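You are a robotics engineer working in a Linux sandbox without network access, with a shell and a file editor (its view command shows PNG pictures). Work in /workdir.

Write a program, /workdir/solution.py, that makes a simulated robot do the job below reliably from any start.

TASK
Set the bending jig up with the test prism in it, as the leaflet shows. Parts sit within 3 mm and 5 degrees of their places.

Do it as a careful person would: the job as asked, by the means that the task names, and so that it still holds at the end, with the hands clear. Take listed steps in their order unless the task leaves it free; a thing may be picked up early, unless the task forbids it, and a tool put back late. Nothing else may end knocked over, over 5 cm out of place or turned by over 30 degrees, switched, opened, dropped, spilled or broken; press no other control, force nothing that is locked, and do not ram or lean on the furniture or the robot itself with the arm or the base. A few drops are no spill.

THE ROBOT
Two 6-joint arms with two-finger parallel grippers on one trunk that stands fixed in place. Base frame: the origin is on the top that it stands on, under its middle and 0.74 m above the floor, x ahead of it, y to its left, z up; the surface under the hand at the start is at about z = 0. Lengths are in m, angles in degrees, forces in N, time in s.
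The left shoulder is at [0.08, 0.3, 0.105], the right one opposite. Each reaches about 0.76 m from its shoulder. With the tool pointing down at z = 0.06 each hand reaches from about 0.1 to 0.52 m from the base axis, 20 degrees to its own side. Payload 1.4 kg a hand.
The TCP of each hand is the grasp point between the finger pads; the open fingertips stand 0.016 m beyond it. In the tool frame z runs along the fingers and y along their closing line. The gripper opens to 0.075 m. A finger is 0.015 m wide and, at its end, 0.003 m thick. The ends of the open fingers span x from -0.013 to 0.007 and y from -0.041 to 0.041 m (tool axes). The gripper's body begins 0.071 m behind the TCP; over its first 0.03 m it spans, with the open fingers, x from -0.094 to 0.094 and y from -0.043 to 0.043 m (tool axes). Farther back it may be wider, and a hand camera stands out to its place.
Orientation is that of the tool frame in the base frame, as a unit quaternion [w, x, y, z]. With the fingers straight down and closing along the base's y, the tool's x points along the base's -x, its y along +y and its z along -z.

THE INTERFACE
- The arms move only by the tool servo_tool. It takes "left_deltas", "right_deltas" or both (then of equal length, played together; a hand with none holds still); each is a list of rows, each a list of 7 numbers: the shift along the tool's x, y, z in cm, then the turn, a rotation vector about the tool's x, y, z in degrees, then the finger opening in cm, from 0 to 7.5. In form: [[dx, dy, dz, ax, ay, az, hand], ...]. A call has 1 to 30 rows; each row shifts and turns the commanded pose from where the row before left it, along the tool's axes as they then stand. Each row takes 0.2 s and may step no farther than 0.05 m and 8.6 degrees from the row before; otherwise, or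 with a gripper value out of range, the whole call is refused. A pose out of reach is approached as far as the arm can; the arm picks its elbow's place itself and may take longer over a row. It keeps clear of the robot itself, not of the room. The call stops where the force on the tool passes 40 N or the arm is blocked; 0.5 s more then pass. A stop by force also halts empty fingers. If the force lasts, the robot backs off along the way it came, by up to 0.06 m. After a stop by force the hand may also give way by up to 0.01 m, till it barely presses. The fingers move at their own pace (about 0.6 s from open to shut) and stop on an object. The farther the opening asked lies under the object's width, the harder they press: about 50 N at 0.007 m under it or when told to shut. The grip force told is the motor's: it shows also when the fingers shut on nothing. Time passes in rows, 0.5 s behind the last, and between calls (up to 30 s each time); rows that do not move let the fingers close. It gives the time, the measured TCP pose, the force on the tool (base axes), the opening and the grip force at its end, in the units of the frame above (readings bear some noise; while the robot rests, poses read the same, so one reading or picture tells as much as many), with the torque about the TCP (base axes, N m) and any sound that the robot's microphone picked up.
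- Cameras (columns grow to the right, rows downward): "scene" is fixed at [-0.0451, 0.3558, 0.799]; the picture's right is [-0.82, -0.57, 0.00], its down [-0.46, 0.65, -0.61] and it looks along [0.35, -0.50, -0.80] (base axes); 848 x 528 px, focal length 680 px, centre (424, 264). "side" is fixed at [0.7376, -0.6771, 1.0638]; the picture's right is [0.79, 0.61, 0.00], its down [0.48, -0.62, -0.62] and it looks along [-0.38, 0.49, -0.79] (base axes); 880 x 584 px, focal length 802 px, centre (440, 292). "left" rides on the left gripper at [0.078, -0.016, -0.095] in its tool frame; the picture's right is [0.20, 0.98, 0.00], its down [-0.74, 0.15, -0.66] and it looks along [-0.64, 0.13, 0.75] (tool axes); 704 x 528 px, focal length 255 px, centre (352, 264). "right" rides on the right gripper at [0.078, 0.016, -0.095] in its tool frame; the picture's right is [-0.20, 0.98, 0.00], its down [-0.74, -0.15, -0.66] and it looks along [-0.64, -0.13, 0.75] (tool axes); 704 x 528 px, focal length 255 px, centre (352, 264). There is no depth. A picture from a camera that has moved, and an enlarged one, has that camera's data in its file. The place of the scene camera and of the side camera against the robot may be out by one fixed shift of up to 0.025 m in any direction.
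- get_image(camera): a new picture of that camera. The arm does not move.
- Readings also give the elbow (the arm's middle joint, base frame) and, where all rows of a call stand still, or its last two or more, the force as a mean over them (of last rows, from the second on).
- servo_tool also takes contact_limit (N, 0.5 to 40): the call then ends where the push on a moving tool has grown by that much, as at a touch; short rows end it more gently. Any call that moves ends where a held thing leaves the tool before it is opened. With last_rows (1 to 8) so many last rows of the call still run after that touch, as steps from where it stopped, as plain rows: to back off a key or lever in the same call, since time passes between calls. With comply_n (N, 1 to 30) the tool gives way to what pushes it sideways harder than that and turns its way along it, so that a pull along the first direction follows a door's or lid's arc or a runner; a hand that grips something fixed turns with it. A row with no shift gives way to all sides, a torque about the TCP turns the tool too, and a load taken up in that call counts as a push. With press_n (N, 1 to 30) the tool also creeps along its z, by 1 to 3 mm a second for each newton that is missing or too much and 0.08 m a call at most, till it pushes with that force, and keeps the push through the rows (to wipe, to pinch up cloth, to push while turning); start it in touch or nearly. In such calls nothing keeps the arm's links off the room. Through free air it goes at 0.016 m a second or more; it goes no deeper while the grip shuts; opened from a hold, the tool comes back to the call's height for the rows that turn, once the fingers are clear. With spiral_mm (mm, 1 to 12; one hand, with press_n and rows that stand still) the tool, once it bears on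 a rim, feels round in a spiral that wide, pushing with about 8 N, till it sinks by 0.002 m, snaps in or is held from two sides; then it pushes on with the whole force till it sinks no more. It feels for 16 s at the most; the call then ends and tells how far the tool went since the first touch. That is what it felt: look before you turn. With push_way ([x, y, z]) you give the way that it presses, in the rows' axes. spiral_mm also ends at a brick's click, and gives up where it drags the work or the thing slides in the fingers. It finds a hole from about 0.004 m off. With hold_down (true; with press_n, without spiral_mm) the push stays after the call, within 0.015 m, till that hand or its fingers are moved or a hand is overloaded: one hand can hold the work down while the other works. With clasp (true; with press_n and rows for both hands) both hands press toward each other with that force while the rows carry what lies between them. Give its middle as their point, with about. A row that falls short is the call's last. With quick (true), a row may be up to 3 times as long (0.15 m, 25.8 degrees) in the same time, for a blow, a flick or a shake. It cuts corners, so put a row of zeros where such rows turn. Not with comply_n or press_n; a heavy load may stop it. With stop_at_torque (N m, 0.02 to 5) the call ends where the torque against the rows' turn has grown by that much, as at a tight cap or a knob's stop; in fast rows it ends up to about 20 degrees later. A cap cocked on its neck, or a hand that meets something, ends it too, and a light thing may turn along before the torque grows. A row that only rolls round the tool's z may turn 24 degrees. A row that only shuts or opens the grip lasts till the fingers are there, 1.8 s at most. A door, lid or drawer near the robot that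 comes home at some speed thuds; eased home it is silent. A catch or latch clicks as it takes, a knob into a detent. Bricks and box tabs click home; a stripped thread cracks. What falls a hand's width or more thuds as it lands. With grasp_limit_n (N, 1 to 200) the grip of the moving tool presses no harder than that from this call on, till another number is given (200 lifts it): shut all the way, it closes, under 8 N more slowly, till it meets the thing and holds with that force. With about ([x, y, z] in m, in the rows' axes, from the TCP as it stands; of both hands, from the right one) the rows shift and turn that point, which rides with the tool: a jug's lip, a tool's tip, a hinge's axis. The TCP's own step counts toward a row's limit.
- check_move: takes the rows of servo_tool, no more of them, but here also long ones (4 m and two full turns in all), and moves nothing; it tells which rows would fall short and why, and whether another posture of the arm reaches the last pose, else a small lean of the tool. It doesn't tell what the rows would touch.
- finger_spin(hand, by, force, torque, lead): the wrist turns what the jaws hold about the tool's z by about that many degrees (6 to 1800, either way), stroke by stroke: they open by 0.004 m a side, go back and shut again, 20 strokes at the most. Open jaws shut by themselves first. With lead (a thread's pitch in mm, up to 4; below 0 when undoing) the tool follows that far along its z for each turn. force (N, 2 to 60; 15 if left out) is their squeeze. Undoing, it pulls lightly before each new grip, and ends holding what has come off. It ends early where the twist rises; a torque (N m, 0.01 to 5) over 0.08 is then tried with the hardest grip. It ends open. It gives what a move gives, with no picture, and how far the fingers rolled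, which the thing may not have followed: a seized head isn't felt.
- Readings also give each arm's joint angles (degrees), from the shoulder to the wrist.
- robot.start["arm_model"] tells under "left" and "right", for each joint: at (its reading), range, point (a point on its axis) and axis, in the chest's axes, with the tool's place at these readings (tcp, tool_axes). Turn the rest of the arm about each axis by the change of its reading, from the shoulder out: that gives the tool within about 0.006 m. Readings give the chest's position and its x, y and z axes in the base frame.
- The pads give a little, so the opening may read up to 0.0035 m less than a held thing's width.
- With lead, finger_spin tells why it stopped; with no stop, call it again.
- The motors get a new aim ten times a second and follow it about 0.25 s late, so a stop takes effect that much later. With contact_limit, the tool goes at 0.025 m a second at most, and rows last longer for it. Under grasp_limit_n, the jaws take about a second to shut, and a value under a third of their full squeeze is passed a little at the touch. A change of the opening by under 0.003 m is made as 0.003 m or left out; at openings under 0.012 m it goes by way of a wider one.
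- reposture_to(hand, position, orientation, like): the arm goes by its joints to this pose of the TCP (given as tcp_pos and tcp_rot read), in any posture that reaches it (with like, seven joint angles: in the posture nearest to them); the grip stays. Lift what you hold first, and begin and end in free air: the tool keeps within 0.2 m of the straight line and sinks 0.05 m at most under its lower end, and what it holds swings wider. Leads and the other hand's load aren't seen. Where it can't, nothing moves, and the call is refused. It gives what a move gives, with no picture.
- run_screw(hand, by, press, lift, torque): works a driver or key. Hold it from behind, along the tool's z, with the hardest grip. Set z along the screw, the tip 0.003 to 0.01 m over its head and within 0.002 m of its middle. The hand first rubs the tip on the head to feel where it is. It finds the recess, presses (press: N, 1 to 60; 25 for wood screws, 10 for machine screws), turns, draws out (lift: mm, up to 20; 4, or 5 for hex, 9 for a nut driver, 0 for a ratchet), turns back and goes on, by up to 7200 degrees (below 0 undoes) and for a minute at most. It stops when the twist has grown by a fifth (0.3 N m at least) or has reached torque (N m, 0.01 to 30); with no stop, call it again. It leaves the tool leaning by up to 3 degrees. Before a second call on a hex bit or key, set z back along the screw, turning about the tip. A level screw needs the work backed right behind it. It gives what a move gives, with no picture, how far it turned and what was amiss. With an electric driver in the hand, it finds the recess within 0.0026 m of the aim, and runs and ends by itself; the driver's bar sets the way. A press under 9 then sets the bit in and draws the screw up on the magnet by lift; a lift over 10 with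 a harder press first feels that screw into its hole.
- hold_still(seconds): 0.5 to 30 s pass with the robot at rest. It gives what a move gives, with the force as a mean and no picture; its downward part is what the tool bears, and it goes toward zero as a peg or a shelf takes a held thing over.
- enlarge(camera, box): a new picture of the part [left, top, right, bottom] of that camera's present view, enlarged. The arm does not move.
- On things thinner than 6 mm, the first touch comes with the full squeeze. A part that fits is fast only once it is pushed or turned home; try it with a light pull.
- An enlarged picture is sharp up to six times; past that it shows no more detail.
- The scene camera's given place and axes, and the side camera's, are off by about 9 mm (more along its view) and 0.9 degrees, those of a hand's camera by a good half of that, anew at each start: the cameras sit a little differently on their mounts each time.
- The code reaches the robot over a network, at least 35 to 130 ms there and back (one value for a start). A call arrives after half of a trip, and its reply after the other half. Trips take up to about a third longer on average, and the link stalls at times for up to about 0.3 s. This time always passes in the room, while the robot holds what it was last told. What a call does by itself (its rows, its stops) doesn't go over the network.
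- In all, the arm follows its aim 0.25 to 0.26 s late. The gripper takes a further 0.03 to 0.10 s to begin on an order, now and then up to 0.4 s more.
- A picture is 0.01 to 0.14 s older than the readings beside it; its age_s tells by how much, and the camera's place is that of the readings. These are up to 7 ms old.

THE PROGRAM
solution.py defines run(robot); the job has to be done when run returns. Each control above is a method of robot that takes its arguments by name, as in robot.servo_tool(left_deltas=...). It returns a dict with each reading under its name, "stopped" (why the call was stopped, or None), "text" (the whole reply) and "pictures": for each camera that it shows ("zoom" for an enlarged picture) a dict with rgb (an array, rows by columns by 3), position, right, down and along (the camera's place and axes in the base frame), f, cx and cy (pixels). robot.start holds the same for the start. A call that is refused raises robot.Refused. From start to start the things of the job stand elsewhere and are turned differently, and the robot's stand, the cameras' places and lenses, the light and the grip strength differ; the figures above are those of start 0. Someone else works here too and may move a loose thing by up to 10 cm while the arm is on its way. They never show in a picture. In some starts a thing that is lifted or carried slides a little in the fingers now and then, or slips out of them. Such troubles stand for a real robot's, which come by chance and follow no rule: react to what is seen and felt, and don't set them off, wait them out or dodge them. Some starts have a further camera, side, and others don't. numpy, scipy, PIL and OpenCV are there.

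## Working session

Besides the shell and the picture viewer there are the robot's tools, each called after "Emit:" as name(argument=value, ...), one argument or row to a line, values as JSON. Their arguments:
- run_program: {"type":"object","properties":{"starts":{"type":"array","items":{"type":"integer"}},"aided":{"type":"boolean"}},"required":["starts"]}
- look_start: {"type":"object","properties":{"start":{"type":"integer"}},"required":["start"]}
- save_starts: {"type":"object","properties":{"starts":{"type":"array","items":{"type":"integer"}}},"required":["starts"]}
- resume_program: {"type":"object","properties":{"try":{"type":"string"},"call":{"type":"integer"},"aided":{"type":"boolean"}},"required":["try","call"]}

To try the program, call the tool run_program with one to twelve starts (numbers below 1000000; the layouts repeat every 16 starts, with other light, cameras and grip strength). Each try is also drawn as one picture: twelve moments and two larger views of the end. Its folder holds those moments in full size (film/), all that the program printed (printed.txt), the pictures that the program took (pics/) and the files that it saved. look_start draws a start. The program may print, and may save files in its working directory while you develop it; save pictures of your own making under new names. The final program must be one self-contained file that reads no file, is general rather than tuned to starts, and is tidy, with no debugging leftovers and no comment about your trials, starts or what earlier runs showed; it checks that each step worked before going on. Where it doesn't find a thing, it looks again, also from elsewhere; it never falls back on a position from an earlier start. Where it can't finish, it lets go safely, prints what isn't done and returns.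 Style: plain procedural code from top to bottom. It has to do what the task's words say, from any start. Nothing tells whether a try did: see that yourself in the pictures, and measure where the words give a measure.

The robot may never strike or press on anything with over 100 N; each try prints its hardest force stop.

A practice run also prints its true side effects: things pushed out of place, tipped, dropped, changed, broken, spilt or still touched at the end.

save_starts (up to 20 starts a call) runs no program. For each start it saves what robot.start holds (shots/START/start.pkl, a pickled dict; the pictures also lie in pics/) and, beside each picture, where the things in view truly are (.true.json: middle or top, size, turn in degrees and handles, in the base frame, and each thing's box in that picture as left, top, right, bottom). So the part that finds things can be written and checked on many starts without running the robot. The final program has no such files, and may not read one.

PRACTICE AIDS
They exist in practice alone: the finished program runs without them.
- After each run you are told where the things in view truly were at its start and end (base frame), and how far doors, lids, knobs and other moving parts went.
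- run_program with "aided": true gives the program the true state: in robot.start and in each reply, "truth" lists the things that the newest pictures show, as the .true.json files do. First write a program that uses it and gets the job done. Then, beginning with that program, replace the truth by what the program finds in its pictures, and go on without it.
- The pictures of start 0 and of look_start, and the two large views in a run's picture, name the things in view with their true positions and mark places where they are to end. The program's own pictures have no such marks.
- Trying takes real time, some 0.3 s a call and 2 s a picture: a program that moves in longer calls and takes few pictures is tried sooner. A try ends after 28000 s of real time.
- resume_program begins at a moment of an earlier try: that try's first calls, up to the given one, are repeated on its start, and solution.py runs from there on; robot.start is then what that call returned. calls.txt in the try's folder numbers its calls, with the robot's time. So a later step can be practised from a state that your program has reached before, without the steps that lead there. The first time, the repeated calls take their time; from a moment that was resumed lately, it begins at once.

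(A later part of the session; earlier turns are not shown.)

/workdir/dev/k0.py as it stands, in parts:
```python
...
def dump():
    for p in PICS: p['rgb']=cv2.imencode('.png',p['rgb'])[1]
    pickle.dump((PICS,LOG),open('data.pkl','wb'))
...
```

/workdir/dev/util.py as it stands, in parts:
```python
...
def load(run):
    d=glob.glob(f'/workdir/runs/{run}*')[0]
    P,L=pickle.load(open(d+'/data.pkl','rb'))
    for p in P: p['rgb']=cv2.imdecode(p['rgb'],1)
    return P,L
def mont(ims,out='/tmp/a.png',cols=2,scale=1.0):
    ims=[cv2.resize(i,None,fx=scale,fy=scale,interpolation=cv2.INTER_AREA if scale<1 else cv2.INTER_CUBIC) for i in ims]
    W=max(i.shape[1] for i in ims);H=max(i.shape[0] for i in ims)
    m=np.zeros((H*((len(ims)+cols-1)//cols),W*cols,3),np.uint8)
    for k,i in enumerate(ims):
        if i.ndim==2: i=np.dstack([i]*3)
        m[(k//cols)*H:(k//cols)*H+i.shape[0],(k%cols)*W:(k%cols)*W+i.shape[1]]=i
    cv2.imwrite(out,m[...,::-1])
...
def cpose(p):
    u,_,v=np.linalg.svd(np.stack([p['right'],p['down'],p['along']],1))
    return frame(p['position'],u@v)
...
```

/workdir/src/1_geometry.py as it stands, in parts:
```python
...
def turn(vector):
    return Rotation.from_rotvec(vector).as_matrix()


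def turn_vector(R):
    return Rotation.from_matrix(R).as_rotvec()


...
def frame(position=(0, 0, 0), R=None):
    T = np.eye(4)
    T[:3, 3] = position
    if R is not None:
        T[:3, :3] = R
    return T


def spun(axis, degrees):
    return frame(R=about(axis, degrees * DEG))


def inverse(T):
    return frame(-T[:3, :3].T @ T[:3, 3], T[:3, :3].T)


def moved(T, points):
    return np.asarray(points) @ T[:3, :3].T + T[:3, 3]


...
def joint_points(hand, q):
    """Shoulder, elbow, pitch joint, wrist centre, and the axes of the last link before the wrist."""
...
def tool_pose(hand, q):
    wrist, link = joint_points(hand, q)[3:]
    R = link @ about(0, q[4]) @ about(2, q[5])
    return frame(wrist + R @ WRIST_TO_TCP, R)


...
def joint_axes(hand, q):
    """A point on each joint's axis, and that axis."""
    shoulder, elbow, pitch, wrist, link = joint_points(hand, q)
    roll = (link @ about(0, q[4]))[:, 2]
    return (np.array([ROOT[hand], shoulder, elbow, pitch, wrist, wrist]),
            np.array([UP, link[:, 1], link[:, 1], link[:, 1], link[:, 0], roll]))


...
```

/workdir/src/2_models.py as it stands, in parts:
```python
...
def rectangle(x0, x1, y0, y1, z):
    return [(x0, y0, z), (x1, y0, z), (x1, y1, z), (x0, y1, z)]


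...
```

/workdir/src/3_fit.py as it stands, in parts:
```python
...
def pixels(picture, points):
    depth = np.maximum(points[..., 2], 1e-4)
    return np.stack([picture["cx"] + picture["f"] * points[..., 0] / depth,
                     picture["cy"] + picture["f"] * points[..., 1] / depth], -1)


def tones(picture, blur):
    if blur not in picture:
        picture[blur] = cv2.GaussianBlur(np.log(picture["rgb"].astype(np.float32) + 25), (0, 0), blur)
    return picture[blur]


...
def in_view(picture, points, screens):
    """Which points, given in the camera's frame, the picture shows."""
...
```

```bash
cd /workdir; cat > /tmp/a1.py <<'E'
exec(open('dev/util.py').read())
O=pickle.load(open('dev/armcal.pkl','rb'))
for run in('006_start1','006_start7','006_start2'):
  for h in HANDS:
    o=[x for x in O if x['run']==run and x['h']==h]
    if run=='006_start7' and h=='right' or run=='006_start1' and h=='left':
        print(run,h)
        prev=None
        for x in o:
            print(round(x['score'],2),(x['q']/DEG).round(0),(x['d']/DEG).round(1),((x['cmd']-x['q'])/DEG).round(2), None if prev is None else np.sign(x['q']-prev).astype(int)); prev=x['q']
E
python3 /tmp/a1.py
```

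```text
006_start1 left
0.73 [-45. -22. 128.  32.  -0.  -0.] [-0.4  1.2 -0.5  1.  -2.2 -0.6] [-0.15 -0.48  0.85 -0.86 -0.65 -0.38] None
0.74 [-45.   4. 110.  30.  10.  15.] [-0.3  1.3 -1.2  1.8 -2.3 -0.6] [ 0.29  0.76 -0.91  0.08  0.71  0.45] [ 1  1 -1 -1  1  1]
0.73 [-47.  10.  93.  65. -17. -54.] [ 0.1  0.9 -0.7  1.1 -2.  -0.6] [-0.36  0.8  -1.08  0.89 -0.6  -0.64] [-1  1 -1  1 -1 -1]
0.7 [-40.  35.  64.  81.   3. -84.] [-0.2  1.5 -2.2  1.9 -2.4 -0.8] [ 0.27  0.59 -0.37  0.18  0.37 -0.39] [ 1  1 -1  1  1 -1]
0.72 [-55.  -3. 112.  47. -24. -43.] [ 0.2  1.1 -0.5  1.  -2.1 -0.6] [-0.31 -0.4   0.25 -0.32 -0.55  0.2 ] [-1 -1  1 -1 -1  1]
0.72 [-46.   5. 104.  60. -14. -52.] [-0.1  1.  -0.8  1.1 -2.1 -0.6] [ 0.14  0.52 -0.61  0.4   0.17 -0.38] [ 1  1 -1  1  1 -1]
0.75 [-32.  -6. 108.  51.  36.  48.] [-0.6  1.3 -1.   1.4 -2.3 -1. ] [ 0.29 -0.47  0.4  -0.47  0.5   0.44] [ 1 -1  1 -1  1  1]
0.76 [-50.  12.  96.  61. -25. -67.] [ 0.2  1.1 -0.9  1.2 -2.  -0.6] [-0.23  0.9  -0.81  0.62 -0.32 -0.71] [-1  1 -1  1 -1 -1]
0.72 [-50.   8.  97.  61. -21. -52.] [ 0.2  1.  -0.6  1.  -2.1 -0.6] [-0.17 -0.72  0.49 -0.37  0.63  0.34] [-1 -1  1 -1  1  1]
0.76 [-53.  13.  79.  81.   6.  45.] [ 0.1  1.2 -1.1  1.5 -2.3 -0.9] [-0.29  0.45 -0.39  0.31  0.44  0.27] [-1  1 -1  1  1  1]
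0.7 [-43.  14.  82.  81.  14.  85.] [-0.3  0.9 -0.8  1.2 -2.  -1.1] [0.34 0.66 0.51 0.17 0.46 0.46] [1 1 1 1 1 1]
0.72 [-43.  27.  66.  73.  18.  51.] [ 0.1  1.5 -1.8  2.  -2.1 -0.8] [-0.35  0.49 -0.06 -0.57  0.19 -0.41] [-1  1 -1 -1  1 -1]
0.73 [-44.  -7. 124.  21.  -9. -10.] [-0.1  1.4 -0.9  1.2 -2.  -0.4] [-0.12 -0.52  0.49 -0.51 -0.17 -0.15] [-1 -1  1 -1 -1 -1]
0.73 [-44.  32.  67.  66.   1.   5.] [ 0.1  1.6 -2.1  2.1 -2.2 -0.8] [-0.31  1.12 -1.08  0.68  0.52  0.34] [-1  1 -1  1  1  1]
0.66 [-22.  12.  99.  44.  34.  48.] [-0.5  1.2 -1.3  1.7 -2.1 -1.1] [ 0.24 -0.76  0.58 -0.47  0.55  0.43] [ 1 -1  1 -1  1  1]
0.75 [-36.  -1. 104.  51.   7.  14.] [-0.1  1.4 -1.2  1.6 -2.  -0.9] [-0.38 -0.54  0.46  0.52 -0.45 -0.59] [-1 -1  1  1 -1 -1]
0.71 [-45.  16.  83.  66. -10. -36.] [ 0.2  0.9 -0.9  1.1 -1.9 -0.6] [-0.16  0.75 -0.64  0.58 -0.19 -0.33] [-1  1 -1  1 -1 -1]
0.71 [-48.  30.  68.  73.  -1.  -5.] [ 0.1  1.3 -1.5  1.5 -2.3 -0.9] [-0.18  0.69 -0.36  0.34  0.5   0.43] [-1  1 -1  1  1  1]
0.72 [-41.  21.  70.  80.  13.  54.] [-0.4  1.3 -1.4  1.6 -2.1 -1. ] [ 0.35 -1.09  0.82 -0.03  0.54  0.36] [ 1 -1  1  1  1  1]
0.71 [-41.   8.  95.  67.  -9. -41.] [-0.   1.  -0.7  1.  -1.8 -0.6] [-0.05 -0.79  0.7  -0.72 -0.61 -0.28] [-1 -1  1 -1 -1 -1]
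0.74 [-57.  -1. 104.  39.  -3.  -3.] [ 0.1  1.3 -0.7  1.3 -2.3 -0.5] [-0.39 -0.69  0.56 -0.51  0.35  0.26] [-1 -1  1 -1  1  1]
0.72 [-55.  20.  89.  39. -12. -20.] [-0.1  1.1 -1.   1.5 -1.9 -0.3] [-0.06  0.81 -0.38 -0.03 -0.85 -0.57] [ 1  1 -1  1 -1 -1]
0.72 [-58.  10.  88.  82.  -2.  82.] [ 0.1  0.8 -0.4  0.7 -2.1 -1. ] [-0.25 -0.6   0.39  0.41  0.58  0.42] [-1 -1 -1  1  1  1]
0.69 [-44.  33.  61.  84.  21.  85.] [-0.3  1.4 -1.9  1.7 -2.2 -1. ] [ 0.11  0.39  0.31 -0.38  0.16  0.03] [ 1  1 -1  1  1  1]
0.69 [-34.  16.  85.  69.  29.  69.] [-0.4  1.5 -1.5  1.7 -2.1 -0.9] [ 0.14 -1.21  1.13 -1.    0.4  -0.64] [ 1 -1  1 -1  1 -1]
0.71 [-55.  14.  85.  76.  12.  66.] [-0.1  1.3 -1.1  1.4 -2.2 -0.8] [-0.31 -0.77  0.32  0.21 -0.44 -0.34] [-1 -1  1  1 -1 -1]
006_start7 right
0.72 [ 52. -19. 115.  53. -14. -23.] [ 4.1 -2.4  1.9 -3.7  2.9  7.6] [-0.22 -0.4   0.64 -0.63 -0.55 -0.2 ] None
0.67 [ 68.  -9. 104.  73.  -6. -24.] [ 4.2 -1.1  1.8 -4.4  1.7  9.1] [ 0.47  0.52 -0.72  0.69  0.58  0.65] [ 1  1 -1  1  1 -1]
0.72 [ 77. -11. 103.  69.  22.  46.] [ 4.6  0.8  0.1 -1.5  2.4  9.2] [ 0.21 -0.02 -1.13 -0.24  0.48  0.53] [ 1 -1 -1 -1  1  1]
0.66 [ 74. -19. 104.  74.  -3.  -7.] [ 6.3 -0.2  0.8 -3.8  3.3 10.3] [ 0.05 -0.24  0.16  0.78 -0.13 -0.26] [-1 -1  1  1 -1 -1]
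0.71 [84. -3. 96. 74. 28. 64.] [ 4.   1.3 -0.1 -1.3  1.7  9.2] [ 0.35  0.53 -0.54  0.88  0.46  0.55] [ 1  1 -1  1  1  1]
0.7 [79.  1. 94. 83. 14. 83.] [ 4.   0.4  0.9 -2.9  1.   9. ] [-0.31  0.41 -0.48  0.28 -0.83  0.3 ] [-1  1 -1  1 -1  1]
0.65 [ 52.  17.  75.  82.  -8. -49.] [ 2.5 -2.2  3.4 -4.9  1.   7.2] [-0.15  0.58 -0.52 -0.74 -0.41 -0.43] [-1  1 -1 -1 -1 -1]
0.73 [76. 14. 80. 71. 21. 52.] [ 2.8  0.4  0.7 -2.5  1.5  7.6] [ 0.29 -0.82  0.77 -0.64  0.65  0.64] [ 1 -1  1 -1  1  1]
0.69 [ 39.   9.  85.  82. -34. -83.] [ 2.1 -3.6  4.1 -6.1  0.7  7.7] [-0.21 -0.48  0.19  0.55 -0.38 -0.48] [-1 -1  1  1 -1 -1]
0.64 [ 52.  -5.  97.  72. -14. -39.] [ 3.3 -2.5  2.8 -4.8  1.6  8.1] [ 0.05 -0.42  0.22 -0.19  0.51  0.46] [ 1 -1  1 -1  1  1]
0.69 [ 63. -14. 108.  62.   2.   5.] [ 4.3 -1.2  1.4 -3.2  2.6  8.3] [ 0.19 -0.67  0.6  -0.53  0.53  0.38] [ 1 -1  1 -1  1  1]
0.7 [ 91. -21. 107.  66.  30.  43.] [ 6.   2.4 -1.  -0.4  3.6 10.4] [ 0.3  -0.3  -0.64  1.08  0.75  0.65] [ 1 -1 -1  1  1  1]
0.65 [ 67. -10.  95.  80. -15. -44.] [ 5.  -1.5  2.1 -5.2  2.2  9.5] [-0.28  0.43 -0.86  0.7  -0.37 -0.59] [-1  1 -1  1 -1 -1]
0.69 [70. -6. 95. 75. -2. -5.] [ 4.2 -0.6  1.4 -3.9  2.1  8.8] [ 0.01  0.44 -0.24 -0.5   0.34  0.24] [ 1  1  1 -1  1  1]
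0.69 [66.  9. 83. 81.  6. 46.] [ 3.3 -0.9  1.9 -3.7  1.2  8. ] [-0.36  0.49 -0.48  0.8   0.26  0.15] [-1  1 -1  1  1  1]
0.72 [83. -4. 88. 75. 16. 35.] [ 4.6  1.2 -0.1 -2.1  2.7  9. ] [ 0.04 -0.8   0.68 -0.8   0.51 -0.36] [ 1 -1  1 -1  1 -1]
0.64 [ 70. -30. 120.  58.   6.  10.] [ 6.7 -0.6  0.5 -2.3  4.5  9.6] [-0.98 -0.8   0.97 -0.64 -0.99 -0.97] [-1 -1  1 -1 -1 -1]
0.68 [ 49. -15.  96.  75.  -5. -12.] [ 4.6 -2.3  1.8 -3.5  2.7  8.6] [ 0.07  0.65 -0.82  0.55 -0.33 -0.21] [-1  1 -1  1 -1 -1]
0.72 [ 75. -12. 101.  82.  12.  63.] [ 5.   0.4  0.5 -2.4  1.4 10. ] [0.09 0.18 0.26 0.9  0.3  0.34] [1 1 1 1 1 1]
0.71 [68. -3. 93. 78. 12. 40.] [ 4.4 -0.5  1.2 -2.8  2.   8.9] [-0.3   0.6  -0.96 -0.34 -0.66 -0.82] [-1  1 -1 -1 -1 -1]
0.7 [ 65. -10.  98.  76.  11.  33.] [ 4.6 -0.6  0.9 -2.4  2.1  9.1] [-0.58 -0.6   0.69 -0.48 -0.31 -0.75] [-1 -1  1 -1 -1 -1]
0.68 [ 49.   1.  96.  67. -18. -46.] [ 2.8 -2.6  3.  -4.8  1.5  7.4] [-0.33  0.77 -0.85 -0.21 -0.45 -0.6 ] [-1  1 -1 -1 -1 -1]
0.7 [80. -4. 94. 72. 15. 38.] [ 4.2  0.9  0.3 -2.5  2.3  8.7] [ 0.41 -0.61 -0.88  0.99  0.79  0.67] [ 1 -1 -1  1  1  1]
0.71 [72.  4. 79. 79.  3.  9.] [ 4.  -0.4  1.4 -3.8  2.2  8.3] [-0.49  0.7  -0.83  0.65 -0.64 -0.74] [-1  1 -1  1 -1 -1]
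0.67 [ 82. -33. 123.  62.  28.  42.] [ 7.4  1.3 -0.7  0.4  4.1 11.7] [ 0.03 -0.57  0.41 -0.07  0.55  0.43] [ 1 -1  1 -1  1  1]
0.74 [72. 16. 78. 72. 18. 51.] [ 2.9 -0.2  1.4 -3.   1.6  7.4] [-0.05  0.32 -0.51  0.8  -0.6   0.23] [-1  1 -1  1 -1  1]
```

```bash
cd /workdir; cat > /tmp/a2.py <<'E'
exec(open('dev/util.py').read())
for run in('006_start1','006_start7','006_start2'):
    P,L=load(run); last={}
    for i,p in enumerate(P):
        for t in p['truth'] or []:
            if t['name'] in('guide column','support roller'): continue
            k=(tuple(t['centre']),t['yaw'])
            if t['name'] in last and last[t['name']]!=k: print(run,i,p['cam'],t['name'],last[t['name']],k)
            last[t['name']]=k
E
python3 /tmp/a2.py; ls runs/006_start7; cat runs/006_start7/calls.txt | head -30
```

```text
calls.txt
data.pkl
film
film.png
pics
printed.txt
solution.py
1 0.8 s servo_tool
2 2.2 s servo_tool
3 4.5 s servo_tool
4 4.6 s enlarge
5 5.4 s servo_tool
6 6.7 s servo_tool
7 9.1 s servo_tool
8 9.2 s enlarge
9 13.1 s servo_tool
10 14.6 s servo_tool
11 14.7 s get_image
12 16.0 s servo_tool
13 16.1 s get_image
14 19.1 s servo_tool
15 19.1 s get_image
16 21.1 s servo_tool
17 21.1 s get_image
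18 23.7 s servo_tool
19 23.8 s get_image
20 28.4 s servo_tool
21 28.4 s get_image
22 30.4 s servo_tool
23 30.4 s get_image
24 35.4 s servo_tool
25 35.5 s get_image
26 37.5 s servo_tool
27 37.5 s get_image
28 41.5 s servo_tool
29 41.5 s get_image
30 45.9 s servo_tool
```

```bash
cd /workdir; cat > /tmp/a3.py <<'E'
exec(open('dev/util.py').read())
from scipy.optimize import least_squares
O=pickle.load(open('dev/armcal.pkl','rb'))
def res(x,o,h,mode):
    r=[]
    for k in o:
        T=tool_pose(h,k['q']+x[:6])
        if 'root' in mode: T=frame(ROOT[h]+x[6:9],turn(x[9:12]))@frame(-ROOT[h])@T
        if 'mount' in mode: T=T@frame(x[12:15],turn(x[15:18]))
        r+=[*( (T[:3,3]-k['true'][:3,3])/MM),*(turn_vector(T[:3,:3]@k['true'][:3,:3].T)/DEG*2)]
    return np.r_[r,x[:6]/DEG*.3,x[6:9]/MM*.1,x[9:12]/DEG*.5,x[12:15]/MM*.3,x[15:]/DEG]
for run in('006_start1','006_start7','006_start2'):
  for h in HANDS:
    o=[x for x in O if x['run']==run and x['h']==h and x['score']>.45]
    print(run,h,len(o),o[0]['W'][:2,3])
    for mode in('','root','mount','root mount'):
        s=least_squares(res,np.zeros(18),args=(o,h,mode)); x=s.x; r=s.fun[:-18].reshape(-1,6)
        print('  ',mode.ljust(10),r.std(0),x[:6]/DEG,x[6:9]/MM,x[9:12]/DEG,x[12:15]/MM,x[15:]/DEG)
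E
python3 /tmp/a3.py
```

```text
006_start1 left 26 [ 0.34 -0.  ]
              [1.06 1.08 1.21 0.39 0.34 0.42] [-0.06  0.96 -0.74  1.15 -2.05 -0.74] [0. 0. 0.] [0. 0. 0.] [0. 0. 0.] [0. 0. 0.]
   root       [0.78 0.68 0.4  0.38 0.32 0.35] [-0.09  0.04  0.72  0.97 -1.63 -0.93] [ 5.47 -2.9   0.66] [ 0.24 -0.5  -0.03] [0. 0. 0.] [0. 0. 0.]
   mount      [0.96 0.95 1.19 0.39 0.41 0.41] [-0.07  0.74 -0.52  1.04 -2.07 -0.69] [ 0. -0.  0.] [-0.  0.  0.] [-0.62  0.02  0.61] [ 0.05  0.22 -0.06]
   root mount [0.7  0.67 0.41 0.38 0.3  0.35] [-0.07  0.06  0.81  0.9  -1.71 -0.82] [ 5.03 -3.08  0.64] [ 0.14 -0.5  -0.02] [-0.44 -0.06  0.11] [ 0.05  0.05 -0.07]
006_start1 right 26 [ 0.34 -0.  ]
              [0.82 1.02 1.08 0.4  0.31 0.38] [-1.07  0.9  -0.29  1.39 -1.25 -1.17] [0. 0. 0.] [0. 0. 0.] [0. 0. 0.] [0. 0. 0.]
   root       [0.66 0.58 0.44 0.3  0.22 0.19] [-0.41  0.4   0.42  1.54 -2.17 -0.34] [ 8.43 -2.25 -0.49] [-0.59 -1.03 -0.15] [0. 0. 0.] [0. 0. 0.]
   mount      [0.7  0.89 1.04 0.36 0.29 0.38] [-1.06  0.74  0.17  1.22 -1.3  -1.07] [ 0. -0.  0.] [-0. -0. -0.] [-1.6   0.06 -0.7 ] [ 0.03 -0.12 -0.1 ]
   root mount [0.58 0.57 0.43 0.27 0.24 0.2 ] [-0.39  0.3   0.42  1.54 -2.17 -0.3 ] [ 8.2 -2.8 -1.2] [-0.7  -0.84 -0.14] [-0.9   0.24 -1.06] [ 0.04 -0.15 -0.04]
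006_start7 left 26 [ 0.21 -0.01]
              [1.11 0.77 1.33 0.62 0.39 0.54] [-0.77 -0.06  0.97 -0.67 -1.44 -2.69] [0. 0. 0.] [0. 0. 0.] [0. 0. 0.] [0. 0. 0.]
   root       [0.82 0.73 0.5  0.42 0.29 0.31] [-0.21  0.42  0.52 -0.6  -0.21 -2.59] [ 0.35  2.15 -0.37] [ 0.54 -1.33 -0.07] [0. 0. 0.] [0. 0. 0.]
   mount      [0.96 0.63 1.26 0.61 0.41 0.58] [-0.67 -0.13  1.43 -1.05 -1.29 -2.4 ] [-0.  0. -0.] [0. 0. 0.] [-1.23 -0.39 -1.46] [-0.27  0.02 -0.19]
   root mount [0.74 0.55 0.51 0.41 0.28 0.31] [-0.13  0.39  0.46 -0.47 -0.28 -2.28] [-0.26  1.78 -2.89] [ 0.45 -1.29 -0.05] [-1.13 -0.25 -1.57] [ 0.05  0.05 -0.19]
006_start7 right 26 [ 0.21 -0.01]
              [3.34 2.74 2.37 2.15 1.26 0.42] [ 3.39 -0.4   1.04 -3.15  0.98  7.69] [0. 0. 0.] [0. 0. 0.] [0. 0. 0.] [0. 0. 0.]
   root       [0.53 0.53 0.31 0.38 0.18 0.25] [-0.57  1.02 -0.4  -3.5  -1.22  4.41] [-16.96  -1.65  -1.61] [-0.54 -1.69 -0.2 ] [0. 0. 0.] [0. 0. 0.]
   mount      [2.41 2.42 2.2  1.29 0.73 0.41] [ 2.3  -0.28  1.87 -4.12 -0.55  6.18] [-0.  0. -0.] [ 0.  0. -0.] [ 0.67  2.44 -4.73] [ 1.94 -0.86  0.39]
   root mount [0.52 0.4  0.26 0.33 0.18 0.26] [-0.53  0.95 -0.38 -3.56 -1.27  4.1 ] [-17.07  -2.34  -1.89] [-0.7  -1.56 -0.19] [-0.86  0.18 -0.72] [ 0.13 -0.18  0.36]
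006_start2 left 26 [0.34 0.02]
              [1.18 1.8  1.8  0.67 0.5  0.5 ] [-1.14 -1.6   1.4  -2.24 -0.26  0.08] [0. 0. 0.] [0. 0. 0.] [0. 0. 0.] [0. 0. 0.]
   root       [0.88 0.76 0.8  0.46 0.41 0.49] [ 0.06  0.55  0.67 -3.04  0.22  1.  ] [-10.1   -0.03   3.67] [-0.23 -0.76  0.02] [0. 0. 0.] [0. 0. 0.]
   mount      [1.   1.42 1.71 0.78 0.45 0.53] [-1.15 -1.36  1.97 -2.85 -0.12  0.04] [ 0. -0.  0.] [-0. -0.  0.] [-1.49  0.56 -3.76] [-0.41 -0.17 -0.03]
   root mount [0.82 0.7  0.84 0.41 0.4  0.49] [ 0.08  0.44  0.4  -2.71  0.11  0.94] [-10.3   -0.6    0.87] [-0.24 -0.72  0.03] [-0.7   0.28 -1.07] [0.15 0.02 0.07]
006_start2 right 26 [0.34 0.02]
              [1.28 1.24 1.79 0.61 0.63 0.4 ] [ 1.65 -0.44  0.48 -1.18  1.17  0.82] [0. 0. 0.] [0. 0. 0.] [0. 0. 0.] [0. 0. 0.]
   root       [0.7  0.74 0.7  0.25 0.3  0.37] [-0.03 -0.21 -0.26 -1.77  0.   -0.41] [-9.61 -0.02  1.68] [-1.1  -0.2  -0.01] [0. 0. 0.] [0. 0. 0.]
   mount      [1.12 1.17 1.49 0.78 0.45 0.43] [ 1.22 -0.1   0.09 -0.86  0.33  0.43] [-0.  0.  0.] [-0.  0.  0.] [ 0.28  0.71 -0.64] [ 0.8  -0.64 -0.01]
   root mount [0.6  0.64 0.65 0.26 0.3  0.37] [-0.02 -0.21 -0.28 -1.73  0.02 -0.36] [-9.99 -0.74  0.47] [-1.18 -0.08 -0.01] [-1.61  0.23 -1.53] [-0.01 -0.21 -0.05]
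```

```bash
cd /workdir; cat > /tmp/a4.py <<'E'
exec(open('dev/util.py').read())
from scipy.optimize import least_squares
O=pickle.load(open('dev/armcal.pkl','rb'))
for run in('006_start1','006_start7','006_start2'):
  for h in HANDS:
    o=[x for x in O if x['run']==run and x['h']==h]
    C=np.array([x['cmd'] for x in o])/DEG; Q=np.array([x['q'] for x in o])/DEG
    d=np.diff(C,axis=0); lag=(C-Q)[1:]
    print(run,h,' | '.join('%+.2f(%.2f) %+.2f(%.2f)'%(lag[d[:,j]>3,j].mean(),lag[d[:,j]>3,j].std(),lag[d[:,j]<-3,j].mean(),lag[d[:,j]<-3,j].std()) for j in range(6)))
# model comparison
def grav(h,q):
    s,e,p,w,l=joint_points(h,q); T=tool_pose(h,q); g=w+T[:3,:3]@[0,0,.06]
    P,A=joint_axes(h,q); ms=[(0.8,(s+e)/2,2),(0.4,e,2),(0.6,(e+p)/2,3),(0.35,p,3),(0.35,w,4),(0.9,g,6)]
    return np.array([sum(m*np.cross(c-P[j],[0,0,-9.8])@A[j] for m,c,n in ms if j<n) for j in range(6)])
def res(x,o,h,mode):
    r=[]
    for k in o:
        q=k['q']+x[:6]
        if 'sag' in mode: q=q+x[12:18]*k['g']
        if 'back' in mode: q=q+x[18:24]*k['s']
        if 'gain' in mode: q=q+x[24:30]*(k['q']-np.array([0,0,90,60,0,0])*DEG)
        T=tool_pose(h,q)
        T=frame(ROOT[h]+x[6:9],turn(x[9:12]*('tilt' in mode)))@frame(-ROOT[h])@T
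        r+=[*( (T[:3,3]-k['true'][:3,3])/MM),*(turn_vector(T[:3,:3]@k['true'][:3,:3].T)/DEG*2)]
    return np.r_[r,x[:6]/DEG*.3,x[6:9]/MM*.1,x[9:12]/DEG*.5,x[12:]/DEG]
for run in('006_start1','006_start7','006_start2'):
  for h in HANDS:
    o=[x for x in O if x['run']==run and x['h']==h]
    for a,b in zip([o[0]]+o,o): b['s']=np.sign(b['q']-a['q']); b['g']=grav(h,b['q'])
    print(run,h)
    for mode in('','tilt','sag','back','gain','sag back tilt'):
        s=least_squares(res,np.zeros(30),args=(o[1:],h,mode)); x=s.x; r=s.fun[:-30].reshape(-1,6)
        print('  ',mode.ljust(14),r.std(0),x[6:9]/MM,*[x[a:b]/DEG for n,a,b in(('tilt',9,12),('sag',12,18),('back',18,24),('gain',24,30)) if n in mode])
E
python3 /tmp/a4.py
```

```text
006_start1 left +0.23(0.09) -0.28(0.08) | +0.69(0.20) -0.71(0.24) | +0.56(0.23) -0.53(0.39) | +0.43(0.24) -0.57(0.19) | +0.44(0.16) -0.46(0.20) | +0.37(0.08) -0.45(0.17)
006_start1 right +0.32(0.06) -0.35(0.11) | +0.66(0.17) -0.72(0.21) | +0.56(0.18) -0.58(0.39) | +0.44(0.26) -0.60(0.19) | +0.57(0.15) -0.69(0.14) | +0.46(0.08) -0.37(0.15)
006_start7 left +0.30(0.13) -0.35(0.15) | +0.72(0.18) -0.68(0.18) | +0.60(0.14) -0.60(0.26) | +0.40(0.09) -0.52(0.17) | +0.49(0.15) -0.78(0.15) | +0.24(0.18) -0.49(0.14)
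006_start7 right +0.20(0.16) -0.28(0.27) | +0.54(0.12) -0.57(0.19) | +0.53(0.26) -0.71(0.17) | +0.73(0.21) -0.42(0.23) | +0.52(0.15) -0.51(0.24) | +0.43(0.16) -0.57(0.23)
006_start2 left -0.01(0.11) -0.37(0.19) | +0.90(0.30) -0.59(0.18) | +0.73(0.22) -0.67(0.33) | +0.52(0.21) -1.04(0.20) | +0.31(0.15) -0.66(0.19) | +0.38(0.16) -0.62(0.17)
006_start2 right +0.26(0.09) -0.24(0.15) | +0.78(0.18) -0.63(0.28) | +0.17(0.33) -0.77(0.26) | +0.71(0.21) -0.42(0.20) | +0.59(0.17) -0.57(0.18) | +0.43(0.16) -0.45(0.15)
006_start1 left
                  [0.78 0.66 0.6  0.39 0.3  0.4 ] [ 4.68 -4.    0.11]
   tilt           [0.73 0.68 0.41 0.38 0.31 0.35] [ 5.75 -2.96  0.45] [ 0.22 -0.5  -0.04]
   sag            [0.73 0.55 0.55 0.39 0.26 0.41] [ 4.47 -4.12 -1.91] [-0.    0.02 -0.04  0.35 -0.71  0.  ]
   back           [0.58 0.38 0.55 0.36 0.26 0.25] [ 3.46 -3.51 -0.31] [-0.14 -0.03 -0.   -0.06 -0.07 -0.07]
   gain           [0.72 0.56 0.56 0.41 0.24 0.39] [ 4.07 -3.56 -2.56] [-0.09  0.07  0.06 -0.3   0.37 -0.06]
   sag back tilt  [0.36 0.36 0.22 0.31 0.21 0.15] [ 4.66 -2.19 -1.22] [ 0.22 -0.7  -0.01] [ 0.    0.02  0.01  0.25 -0.29  0.  ] [-0.15 -0.05  0.02 -0.03 -0.11 -0.08]
006_start1 right
                  [0.67 0.73 1.03 0.42 0.24 0.36] [ 4.09  1.14 -2.13]
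   tilt           [0.6  0.54 0.43 0.29 0.23 0.18] [ 8.18 -1.85 -0.72] [-0.59 -1.04 -0.17]
   sag            [0.6  0.67 1.01 0.36 0.26 0.38] [ 4.38  0.99 -1.27] [ 0.    0.03 -0.05  0.23 -0.78  0.  ]
   back           [0.55 0.53 0.97 0.42 0.21 0.35] [ 3.23 -0.52  0.93] [-0.13 -0.07 -0.04 -0.01 -0.02 -0.05]
   gain           [0.65 0.62 1.01 0.37 0.26 0.38] [ 4.07  0.61 -0.9 ] [-0.16  0.08 -0.1  -0.27  0.35 -0.04]
   sag back tilt  [0.3  0.35 0.31 0.23 0.18 0.13] [ 7.89 -2.88  1.43] [-0.24 -1.27 -0.14] [-0.    0.03 -0.1   0.41 -0.19  0.  ] [-0.13 -0.08 -0.03  0.01 -0.06 -0.07]
006_start7 left
                  [1.08 0.69 1.28 0.55 0.3  0.55] [-3.24 -0.2  -0.47]
   tilt           [0.83 0.69 0.51 0.43 0.3  0.31] [ 0.23  1.98 -0.04] [ 0.54 -1.31 -0.07]
   sag            [0.9  0.67 1.22 0.48 0.42 0.55] [-3.6  -0.49 -1.39] [ 0.    0.01 -0.24  0.55 -0.99  0.  ]
   back           [0.86 0.58 1.24 0.54 0.3  0.54] [-4.35 -0.17 -1.15] [-0.15  0.03  0.01 -0.02 -0.02 -0.02]
   gain           [0.88 0.61 1.22 0.53 0.45 0.55] [-4.08  0.64 -2.75] [-0.06  0.26  0.36  0.04  0.61  0.01]
   sag back tilt  [0.4  0.55 0.47 0.34 0.25 0.2 ] [-0.71  2.32 -1.5 ] [ 0.37 -1.46 -0.01] [ 0.    0.01 -0.06  0.38 -0.19  0.  ] [-0.17  0.02  0.04 -0.01 -0.1  -0.05]
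006_start7 right
                  [0.95 0.9  1.79 0.5  0.2  0.41] [-23.65   2.33  -2.5 ]
   tilt           [0.53 0.54 0.31 0.39 0.18 0.26] [-16.91  -1.67  -1.82] [-0.55 -1.69 -0.2 ]
   sag            [0.87 0.84 1.79 0.5  0.23 0.45] [-23.91   1.03  -1.66] [ 0.   -0.02  0.18  0.24 -0.79  0.  ]
   back           [0.88 0.86 1.77 0.46 0.24 0.42] [-23.92   1.79  -2.2 ] [-0.07 -0.05 -0.05  0.01  0.01 -0.11]
   gain           [0.82 0.84 1.8  0.48 0.29 0.43] [-23.54   1.99  -3.17] [ 0.36  0.04  0.2  -0.36  0.58 -0.03]
   sag back tilt  [0.29 0.37 0.3  0.3  0.16 0.17] [-17.04  -1.94  -0.01] [-0.36 -1.83 -0.22] [ 0.    0.04 -0.01  0.17 -0.31 -0.  ] [-0.13 -0.01 -0.01 -0.02 -0.08 -0.11]
006_start2 left
                  [0.83 0.74 0.86 0.54 0.43 0.48] [-10.8   -0.73   3.54]
   tilt           [0.81 0.76 0.81 0.47 0.41 0.46] [-10.11  -0.14   3.52] [-0.25 -0.74  0.02]
   sag            [0.78 0.64 0.73 0.58 0.41 0.48] [-11.19  -0.59   2.  ] [-0.    0.04  0.34 -0.09 -0.7   0.  ]
   back           [0.7  0.62 0.81 0.55 0.43 0.35] [-11.57  -0.34   2.38] [-0.09  0.01  0.01 -0.1  -0.02 -0.1 ]
   gain           [0.74 0.67 0.78 0.6  0.41 0.46] [-11.71   0.08   0.38] [-0.07  0.29  0.37 -0.11  0.38 -0.05]
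   sag back tilt  [0.63 0.58 0.66 0.49 0.39 0.29] [-11.29   0.85   2.4 ] [-0.11 -0.68  0.04] [-0.    0.03  0.36 -0.26 -0.61 -0.  ] [-0.1  -0.02  0.02 -0.06 -0.07 -0.12]
006_start2 right
                  [0.74 0.81 0.94 0.25 0.27 0.34] [-12.71   3.21  -0.06]
   tilt           [0.7  0.68 0.63 0.24 0.31 0.24] [-9.8   0.4   1.52] [-1.06 -0.22 -0.03]
   sag            [0.64 0.67 0.88 0.29 0.3  0.36] [-11.55   3.88  -0.63] [ 0.    0.07  0.15  0.1  -0.54  0.  ]
   back           [0.52 0.53 0.86 0.19 0.25 0.3 ] [-13.83   2.18   2.78] [-0.15 -0.04 -0.08 -0.06 -0.07 -0.15]
   gain           [0.66 0.59 0.88 0.28 0.26 0.38] [-12.65   2.57  -0.32] [-0.45  0.29  0.09 -0.3   0.06 -0.2 ]
   sag back tilt  [0.33 0.38 0.54 0.17 0.25 0.2 ] [-10.05   0.43   2.2 ] [-0.5  -0.61 -0.03] [ 0.    0.05  0.16  0.12 -0.29  0.  ] [-0.14 -0.06 -0.06 -0.04 -0.09 -0.13]
```

```bash
cd /workdir; cat > /tmp/m.py <<'E'
exec(open('dev/util.py').read())
S=[pickle.load(open(f'shots/{s}/start.pkl','rb')) for s in range(16)]
mont([s['pictures']['scene']['rgb'] for s in S],'/tmp/a.png',4,0.5)
for i,s in enumerate(S): p=s['pictures']['scene']; print(i,np.array(p['position']),np.array(p['along']),round(p['f']),p['rgb'].shape[:2],np.array(s['pictures']['side']['position']))
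E
python3 /tmp/m.py
```

```text
0 [-0.05  0.36  0.8 ] [ 0.35 -0.5  -0.8 ] 680 (528, 848) [ 0.74 -0.68  1.06]
1 [-0.19  0.72  1.03] [ 0.43 -0.54 -0.72] 725 (528, 848) [0.83 0.42 0.79]
2 [0.98 0.33 0.61] [-0.7  -0.4  -0.59] 650 (528, 848) [-0.03  0.64  1.1 ]
3 [0.78 0.59 0.63] [-0.51 -0.61 -0.61] 610 (528, 848) [0.06 0.43 0.88]
4 [0.98 0.04 0.65] [-0.75 -0.09 -0.65] 596 (528, 848) [-0.02  0.63  1.05]
5 [-0.84  1.34  1.25] [ 0.51 -0.67 -0.53] 725 (528, 848) [ 1.02 -0.53  0.98]
6 [0.64 0.37 0.85] [-0.37 -0.41 -0.83] 536 (528, 848) [ 0.17 -0.1   1.01]
7 [-0.05  1.06  1.36] [ 0.19 -0.62 -0.76] 725 (528, 848) [-0.24 -0.9   0.79]
8 [0.97 0.72 0.86] [-0.5  -0.59 -0.64] 725 (528, 848) [-0.14  0.98  1.33]
9 [ 0.32 -0.81  0.66] [ 0.1   0.75 -0.65] 579 (528, 848) [-0.1  -1.06  1.38]
10 [0.78 0.35 0.85] [-0.37 -0.41 -0.83] 521 (528, 848) [-0.01  0.33  0.85]
11 [1.18 0.29 1.04] [-0.69 -0.13 -0.72] 725 (528, 848) [-0.18  0.85  1.04]
12 [0.92 0.28 0.64] [-0.68 -0.35 -0.64] 585 (528, 848) [ 0.21 -0.02  0.98]
13 [0.98 0.29 1.05] [-0.57 -0.28 -0.77] 725 (528, 848) [0.08 0.01 0.96]
14 [-0.02 -1.02  1.33] [ 0.23  0.61 -0.76] 725 (528, 848) [-0.69 -1.15  1.58]
15 [0.92 0.14 0.76] [-0.69 -0.04 -0.72] 591 (528, 848) [-0.24 -1.58  1.31]
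```

View /tmp/a.png

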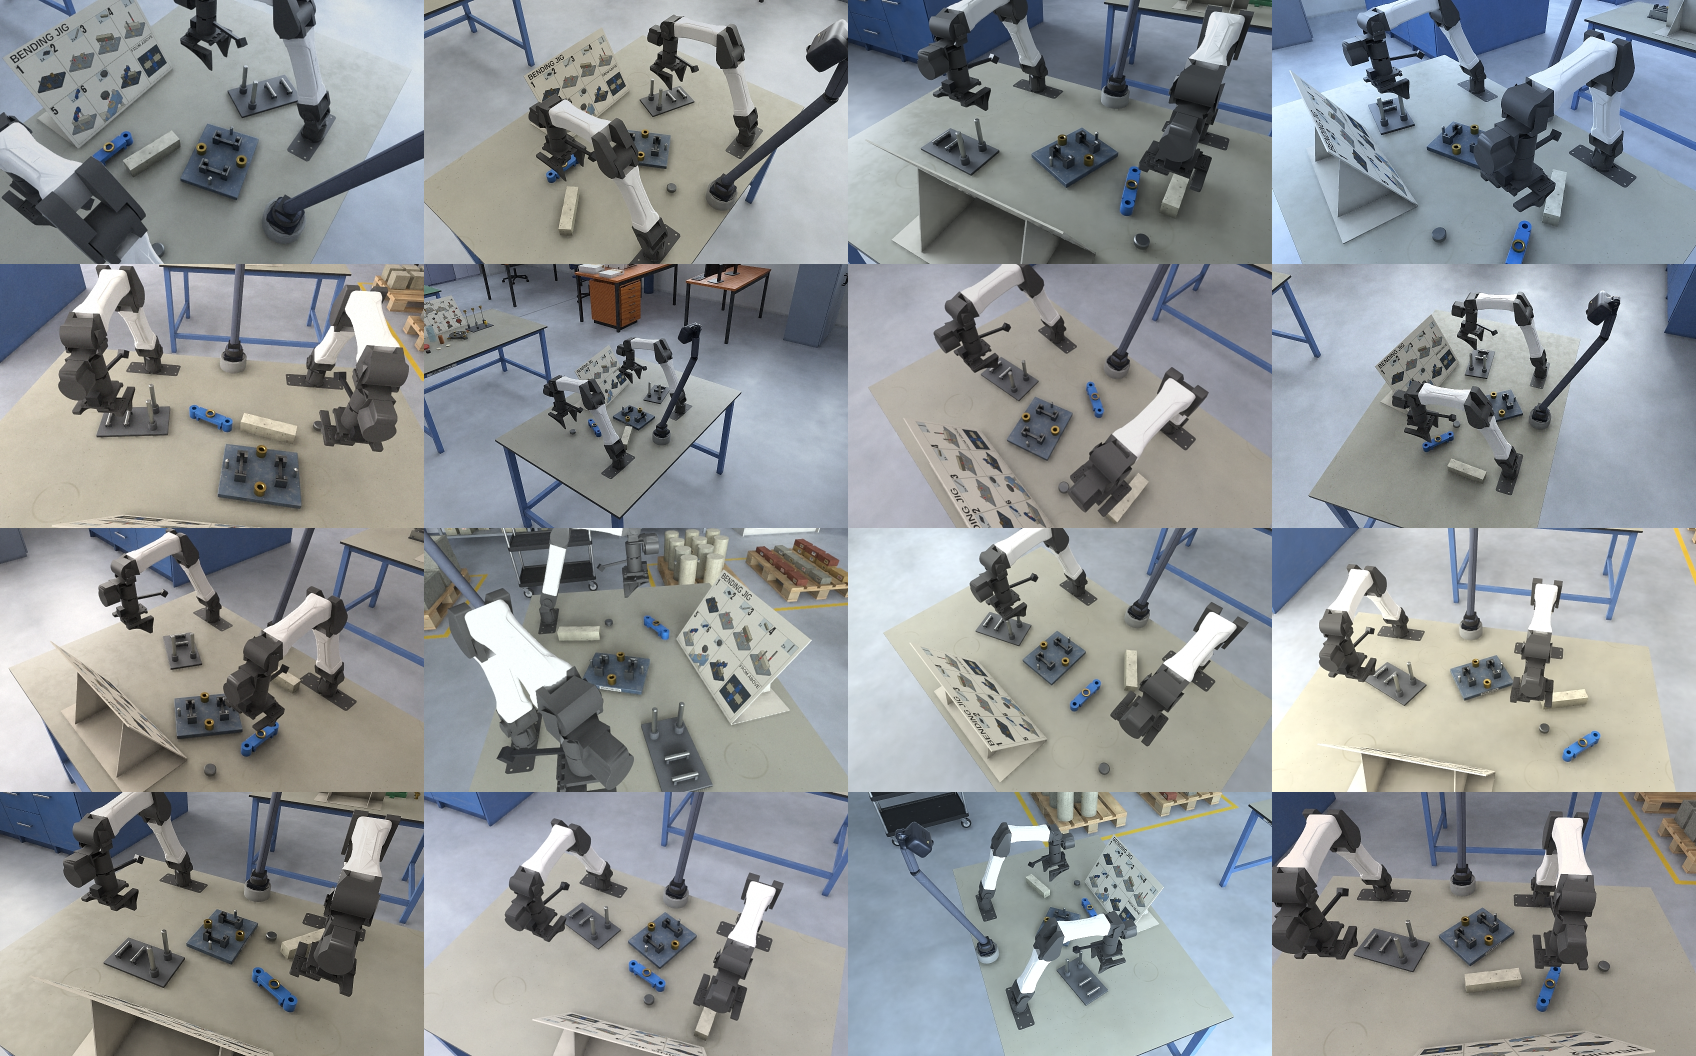

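```bash
cd /workdir; cat >> dev/util.py <<'E'
import json
KIND={'bending jig base':'base','jig parts board':'board','test prism':'prism','crosshead':'crosshead','pressure pad':'pad','leaflet':'leaflet','support roller':'roller','guide column':'column'}
def true_pose(t):
    k=KIND[t['name']]; c=t['centre']
    if k=='roller': return frame(c)@spun(2,t['yaw'])@spun(0,90)
    return frame([c[0],c[1],c[2] if k in('prism','column') else t['foot_top_z'][0]])@spun(2,t['yaw']+(90 if k=='crosshead' else 0))
def truths(s):
    T={}
    for f in sorted(glob.glob(f'/workdir/shots/{s}/pics/*.true.json')):
        for t in json.load(open(f))['things']: T[KIND[t['name']]]=true_pose(t)
    return T
def shot(s): return pickle.load(open(f'/workdir/shots/{s}/start.pkl','rb'))
E
cat > /tmp/c.py <<'E'
exec(open('dev/util.py').read())
PT={'base':[(x,y,18) for x in(-80,-25,25,80) for y in(-60,60)]+[(0,0,18)],'board':[(x,y,8) for x in(-90,-20,45,95) for y in(-50,0,50)],'prism':[(x,0,20) for x in(-60,-30,0,30,60)],'crosshead':[(x,y,32) for x in(-35,-25,25,35) for y in(-6,6)],'pad':[(0,0,22),(5,0,22),(-5,0,22)]}
R={k:[] for k in [*PT,'bush','ring']}; REG={}
for s in range(16):
    T=truths(s); S=shot(s)
    for cam in('scene','side'):
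        p=S['pictures'][cam]; C=cpose(p); I=np.eye(4)
        g=np.array([(x,y,0) for x in np.arange(.15,.55,.02) for y in np.arange(-.4,.4,.02)]); c=moved(inverse(C),g); c=c[in_view(p,c,[])]
        im=tones(p,.8); at=lambda c:im[tuple(pixels(p,c).astype(int).T[::-1])]
        v=at(c); tab=np.median(v[v.sum(1)>np.median(v.sum(1))],0)
        best=None
        for k in('base','board'):
            r=max((fit([(p,C,[])],MODELS[k],frame((x,y,0))@T[k],(.02,.02),(6,3,1.5)) for x in(-.024,-.008,.008,.024) for y in(-.024,-.008,.008,.024)),key=lambda r:r[1])
            if best is None or r[1]>best[1]: best=(r[0][:3,3]-T[k][:3,3],r[1])
        out=[]
        for k in PT:
            P,sc,n=fit([(p,C,[])],MODELS[k],frame(best[0])@T[k],(.006,.02),(5,3,1.5,1))
            out.append(sc)
            REG[s,cam,k]=(P,sc)
            if sc>(.5 if k!='prism' else .35):
                for kk,pt in [(k,PT[k])]+([('bush',[(11,58,40),(-11,-58,40),(0,69,40),(0,-69,40)])] if k=='base' else [('ring',[(13,0,39),(-13,0,39),(0,13,39),(0,-13,39)])] if k=='crosshead' else []):
                    c=moved(inverse(C)@P,np.array(pt)*MM); c=c[in_view(p,c,[])]
                    if len(c): d=np.median(at(c),0)-tab; R[kk].append((d.mean(),d[2]-d[0],d[1]-(d[0]+d[2])/2))
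        print(s,cam,best[0]/MM,np.array(out),np.exp(tab).round()-25)
for k,v in R.items(): print(k,len(v),*np.percentile(v,[5,25,50,75,95],axis=0).T)
pickle.dump(REG,open('dev/reg.pkl','wb'))
E
time python3 /tmp/c.py
```

```text
0 scene [ -1.52 -15.25  -5.36] [0.67 0.72 0.77 0.57 0.45] [146. 152. 151.]
0 side [ 13.   -24.69 -17.72] [0.4  0.67 0.78 0.71 0.84] [155. 161. 156.]
1 scene [  0.43 -14.29 -25.49] [0.59 0.78 0.82 0.38 0.79] [164. 162. 147.]
1 side [ -1.12  -9.84 -18.02] [0.73 0.7  0.68 0.79 0.85] [191. 183. 162.]
2 scene [-20.32  -2.07 -18.21] [0.73 0.75 0.77 0.71 0.83] [146. 153. 148.]
2 side [-17.1   22.54 -18.24] [0.58 0.72 0.76 0.47 0.28] [164. 173. 170.]
3 scene [ 7.25 14.05 -7.51] [0.58 0.73 0.72 0.75 0.76] [150. 167. 182.]
3 side [ -6.12   2.32 -19.01] [0.75 0.74 0.44 0.7  0.07] [172. 179. 179.]
4 scene [ 18.75  -0.15 -18.5 ] [0.72 0.66 0.72 0.75 0.66] [184. 176. 159.]
4 side [ -6.57   7.2  -18.62] [0.32 0.74 0.24 0.77 0.73] [193. 189. 181.]
5 scene [  2.27   1.14 -24.84] [0.76 0.74 0.69 0.7  0.82] [141. 145. 142.]
5 side [-16.37  -2.28 -18.44] [0.68 0.6  0.67 0.68 0.8 ] [159. 163. 155.]
6 scene [-11.21   5.92 -25.87] [0.71 0.67 0.62 0.67 0.71] [159. 154. 145.]
6 side [-5.98 -1.42  1.22] [0.76 0.64 0.66 0.76 0.8 ] [182. 174. 164.]
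7 scene [-18.6   20.57   8.24] [0.56 0.72 0.51 0.43 0.76] [167. 171. 166.]
7 side [  5.82   0.09 -12.96] [0.55 0.73 0.72 0.63 0.69] [176. 182. 173.]
8 scene [ 19.19   0.2  -23.39] [0.73 0.62 0.44 0.71 0.74] [177. 169. 154.]
8 side [  2.73   2.52 -11.33] [0.4  0.79 0.4  0.76 0.72] [156. 152. 140.]
9 scene [ 17.18 -21.91  -8.88] [0.58 0.59 0.66 0.38 0.29] [143. 146. 137.]
9 side [ 4.92 -1.72 -9.11] [0.52 0.41 0.76 0.62 0.8 ] [164. 165. 156.]
10 scene [ -1.59  -8.15 -11.19] [0.73 0.72 0.79 0.72 0.74] [171. 170. 155.]
10 side [ -9.45   3.68 -26.69] [0.73 0.63 0.69 0.72 0.21] [169. 166. 155.]
11 scene [ 17.92  15.46 -11.38] [0.69 0.7  0.65 0.72 0.81] [218. 212. 189.]
11 side [ -9.2   11.22 -21.21] [0.33 0.77 0.74 0.76 0.73] [207. 202. 181.]
12 scene [-7.9  -4.79 -5.46] [0.75 0.78 0.61 0.78 0.87] [159. 154. 138.]
12 side [ -4.49  -0.99 -18.91] [0.69 0.6  0.79 0.69 0.71] [162. 161. 149.]
13 scene [ 10.67 -12.53 -26.26] [0.72 0.66 0.59 0.73 0.75] [176. 173. 164.]
13 side [ -4.35  -4.53 -10.97] [0.76 0.71 0.78 0.78 0.73] [172. 175. 168.]
14 scene [10.04 -5.59 -3.52] [0.36 0.62 0.68 0.58 0.83] [162. 175. 173.]
14 side [-5.38 -9.08 -4.86] [0.55 0.59 0.61 0.48 0.77] [148. 151. 145.]
15 scene [13.45  8.38 10.72] [0.74 0.75 0.69 0.74 0.83] [162. 157. 146.]
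15 side [-0.78 -2.73 13.42] [0.47 0.66 0.36 0.35 0.8 ] [182. 178. 169.]
base 26 [-0.52 -0.47 -0.42 -0.39 -0.33] [0.16 0.22 0.23 0.25 0.28] [-0.05 -0.03 -0.03 -0.02 -0.01]
board 31 [-0.45 -0.41 -0.38 -0.34 -0.26] [0.09 0.1  0.12 0.13 0.14] [-0.04 -0.03 -0.03 -0.03 -0.02]
prism 31 [-0.36  0.02  0.09  0.14  0.17] [-0.05 -0.03 -0.03 -0.02  0.03] [-0.   -0.    0.    0.    0.01]
crosshead 26 [-0.45 -0.38 -0.35 -0.28 -0.24] [0.69 0.8  0.87 0.93 0.97] [-0.05 -0.03 -0.01 -0.    0.02]
pad 27 [-0.78 -0.55 -0.52 -0.42 -0.29] [0.08 0.1  0.1  0.11 0.13] [-0.03 -0.03 -0.02 -0.02 -0.01]
bush 26 [-0.62 -0.43 -0.33 -0.23 -0.05] [-0.54 -0.48 -0.46 -0.39 -0.3 ] [0.05 0.09 0.11 0.12 0.14]
ring 26 [-0.61 -0.51 -0.36 -0.29 -0.05] [-0.38 -0.28 -0.22 -0.16 -0.06] [0.02 0.03 0.06 0.07 0.09]
real	0m35.998s
user	0m35.908s
sys	0m0.130s
```

```bash
cd /workdir; cat > /tmp/c.py <<'E'
exec(open('dev/util.py').read())
REG=pickle.load(open('dev/reg.pkl','rb'))
ims=[]
for s,cam in((3,'scene'),(9,'scene'),(8,'scene'),(0,'side')):
    T=truths(s); p=shot(s)['pictures'][cam]; C=cpose(p)
    k=max(('base','board'),key=lambda k:REG[s,cam,k][1]); L=frame(REG[s,cam,k][0][:3,3]-T[k][:3,3])@T['leaflet']
    im=p['rgb'].copy()
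    for loop,col in(([(-210,-96.5,0),(210,-96.5,0),(210,36,265),(-210,36,265)],(255,0,0)),(rectangle(-210,210,-96.5,96.5,0),(0,255,0))):
        cv2.polylines(im,[pixels(p,moved(inverse(C)@L,np.array(loop)*MM)).astype(np.int32)],True,col)
    ims.append(im)
mont(ims,'/tmp/a.png',2,0.9)
for s in range(16):
    T=truths(s); L=inverse(T['leaflet']); print(s,{k:(moved(L,T[k][:3,3])[:2]/MM).round().astype(int).tolist() for k in T if k in('base','board','prism','crosshead','pad')})
E
time python3 /tmp/c.py
```

```text
Traceback (most recent call last):
  File "/tmp/c.py", line 6, in <module>
    k=max(('base','board'),key=lambda k:REG[s,cam,k][1]); L=frame(REG[s,cam,k][0][:3,3]-T[k][:3,3])@T['leaflet']
                                                                                                    ~^^^^^^^^^^^
KeyError: 'leaflet'

real	0m0.417s
user	0m0.574s
sys	0m0.032s
```

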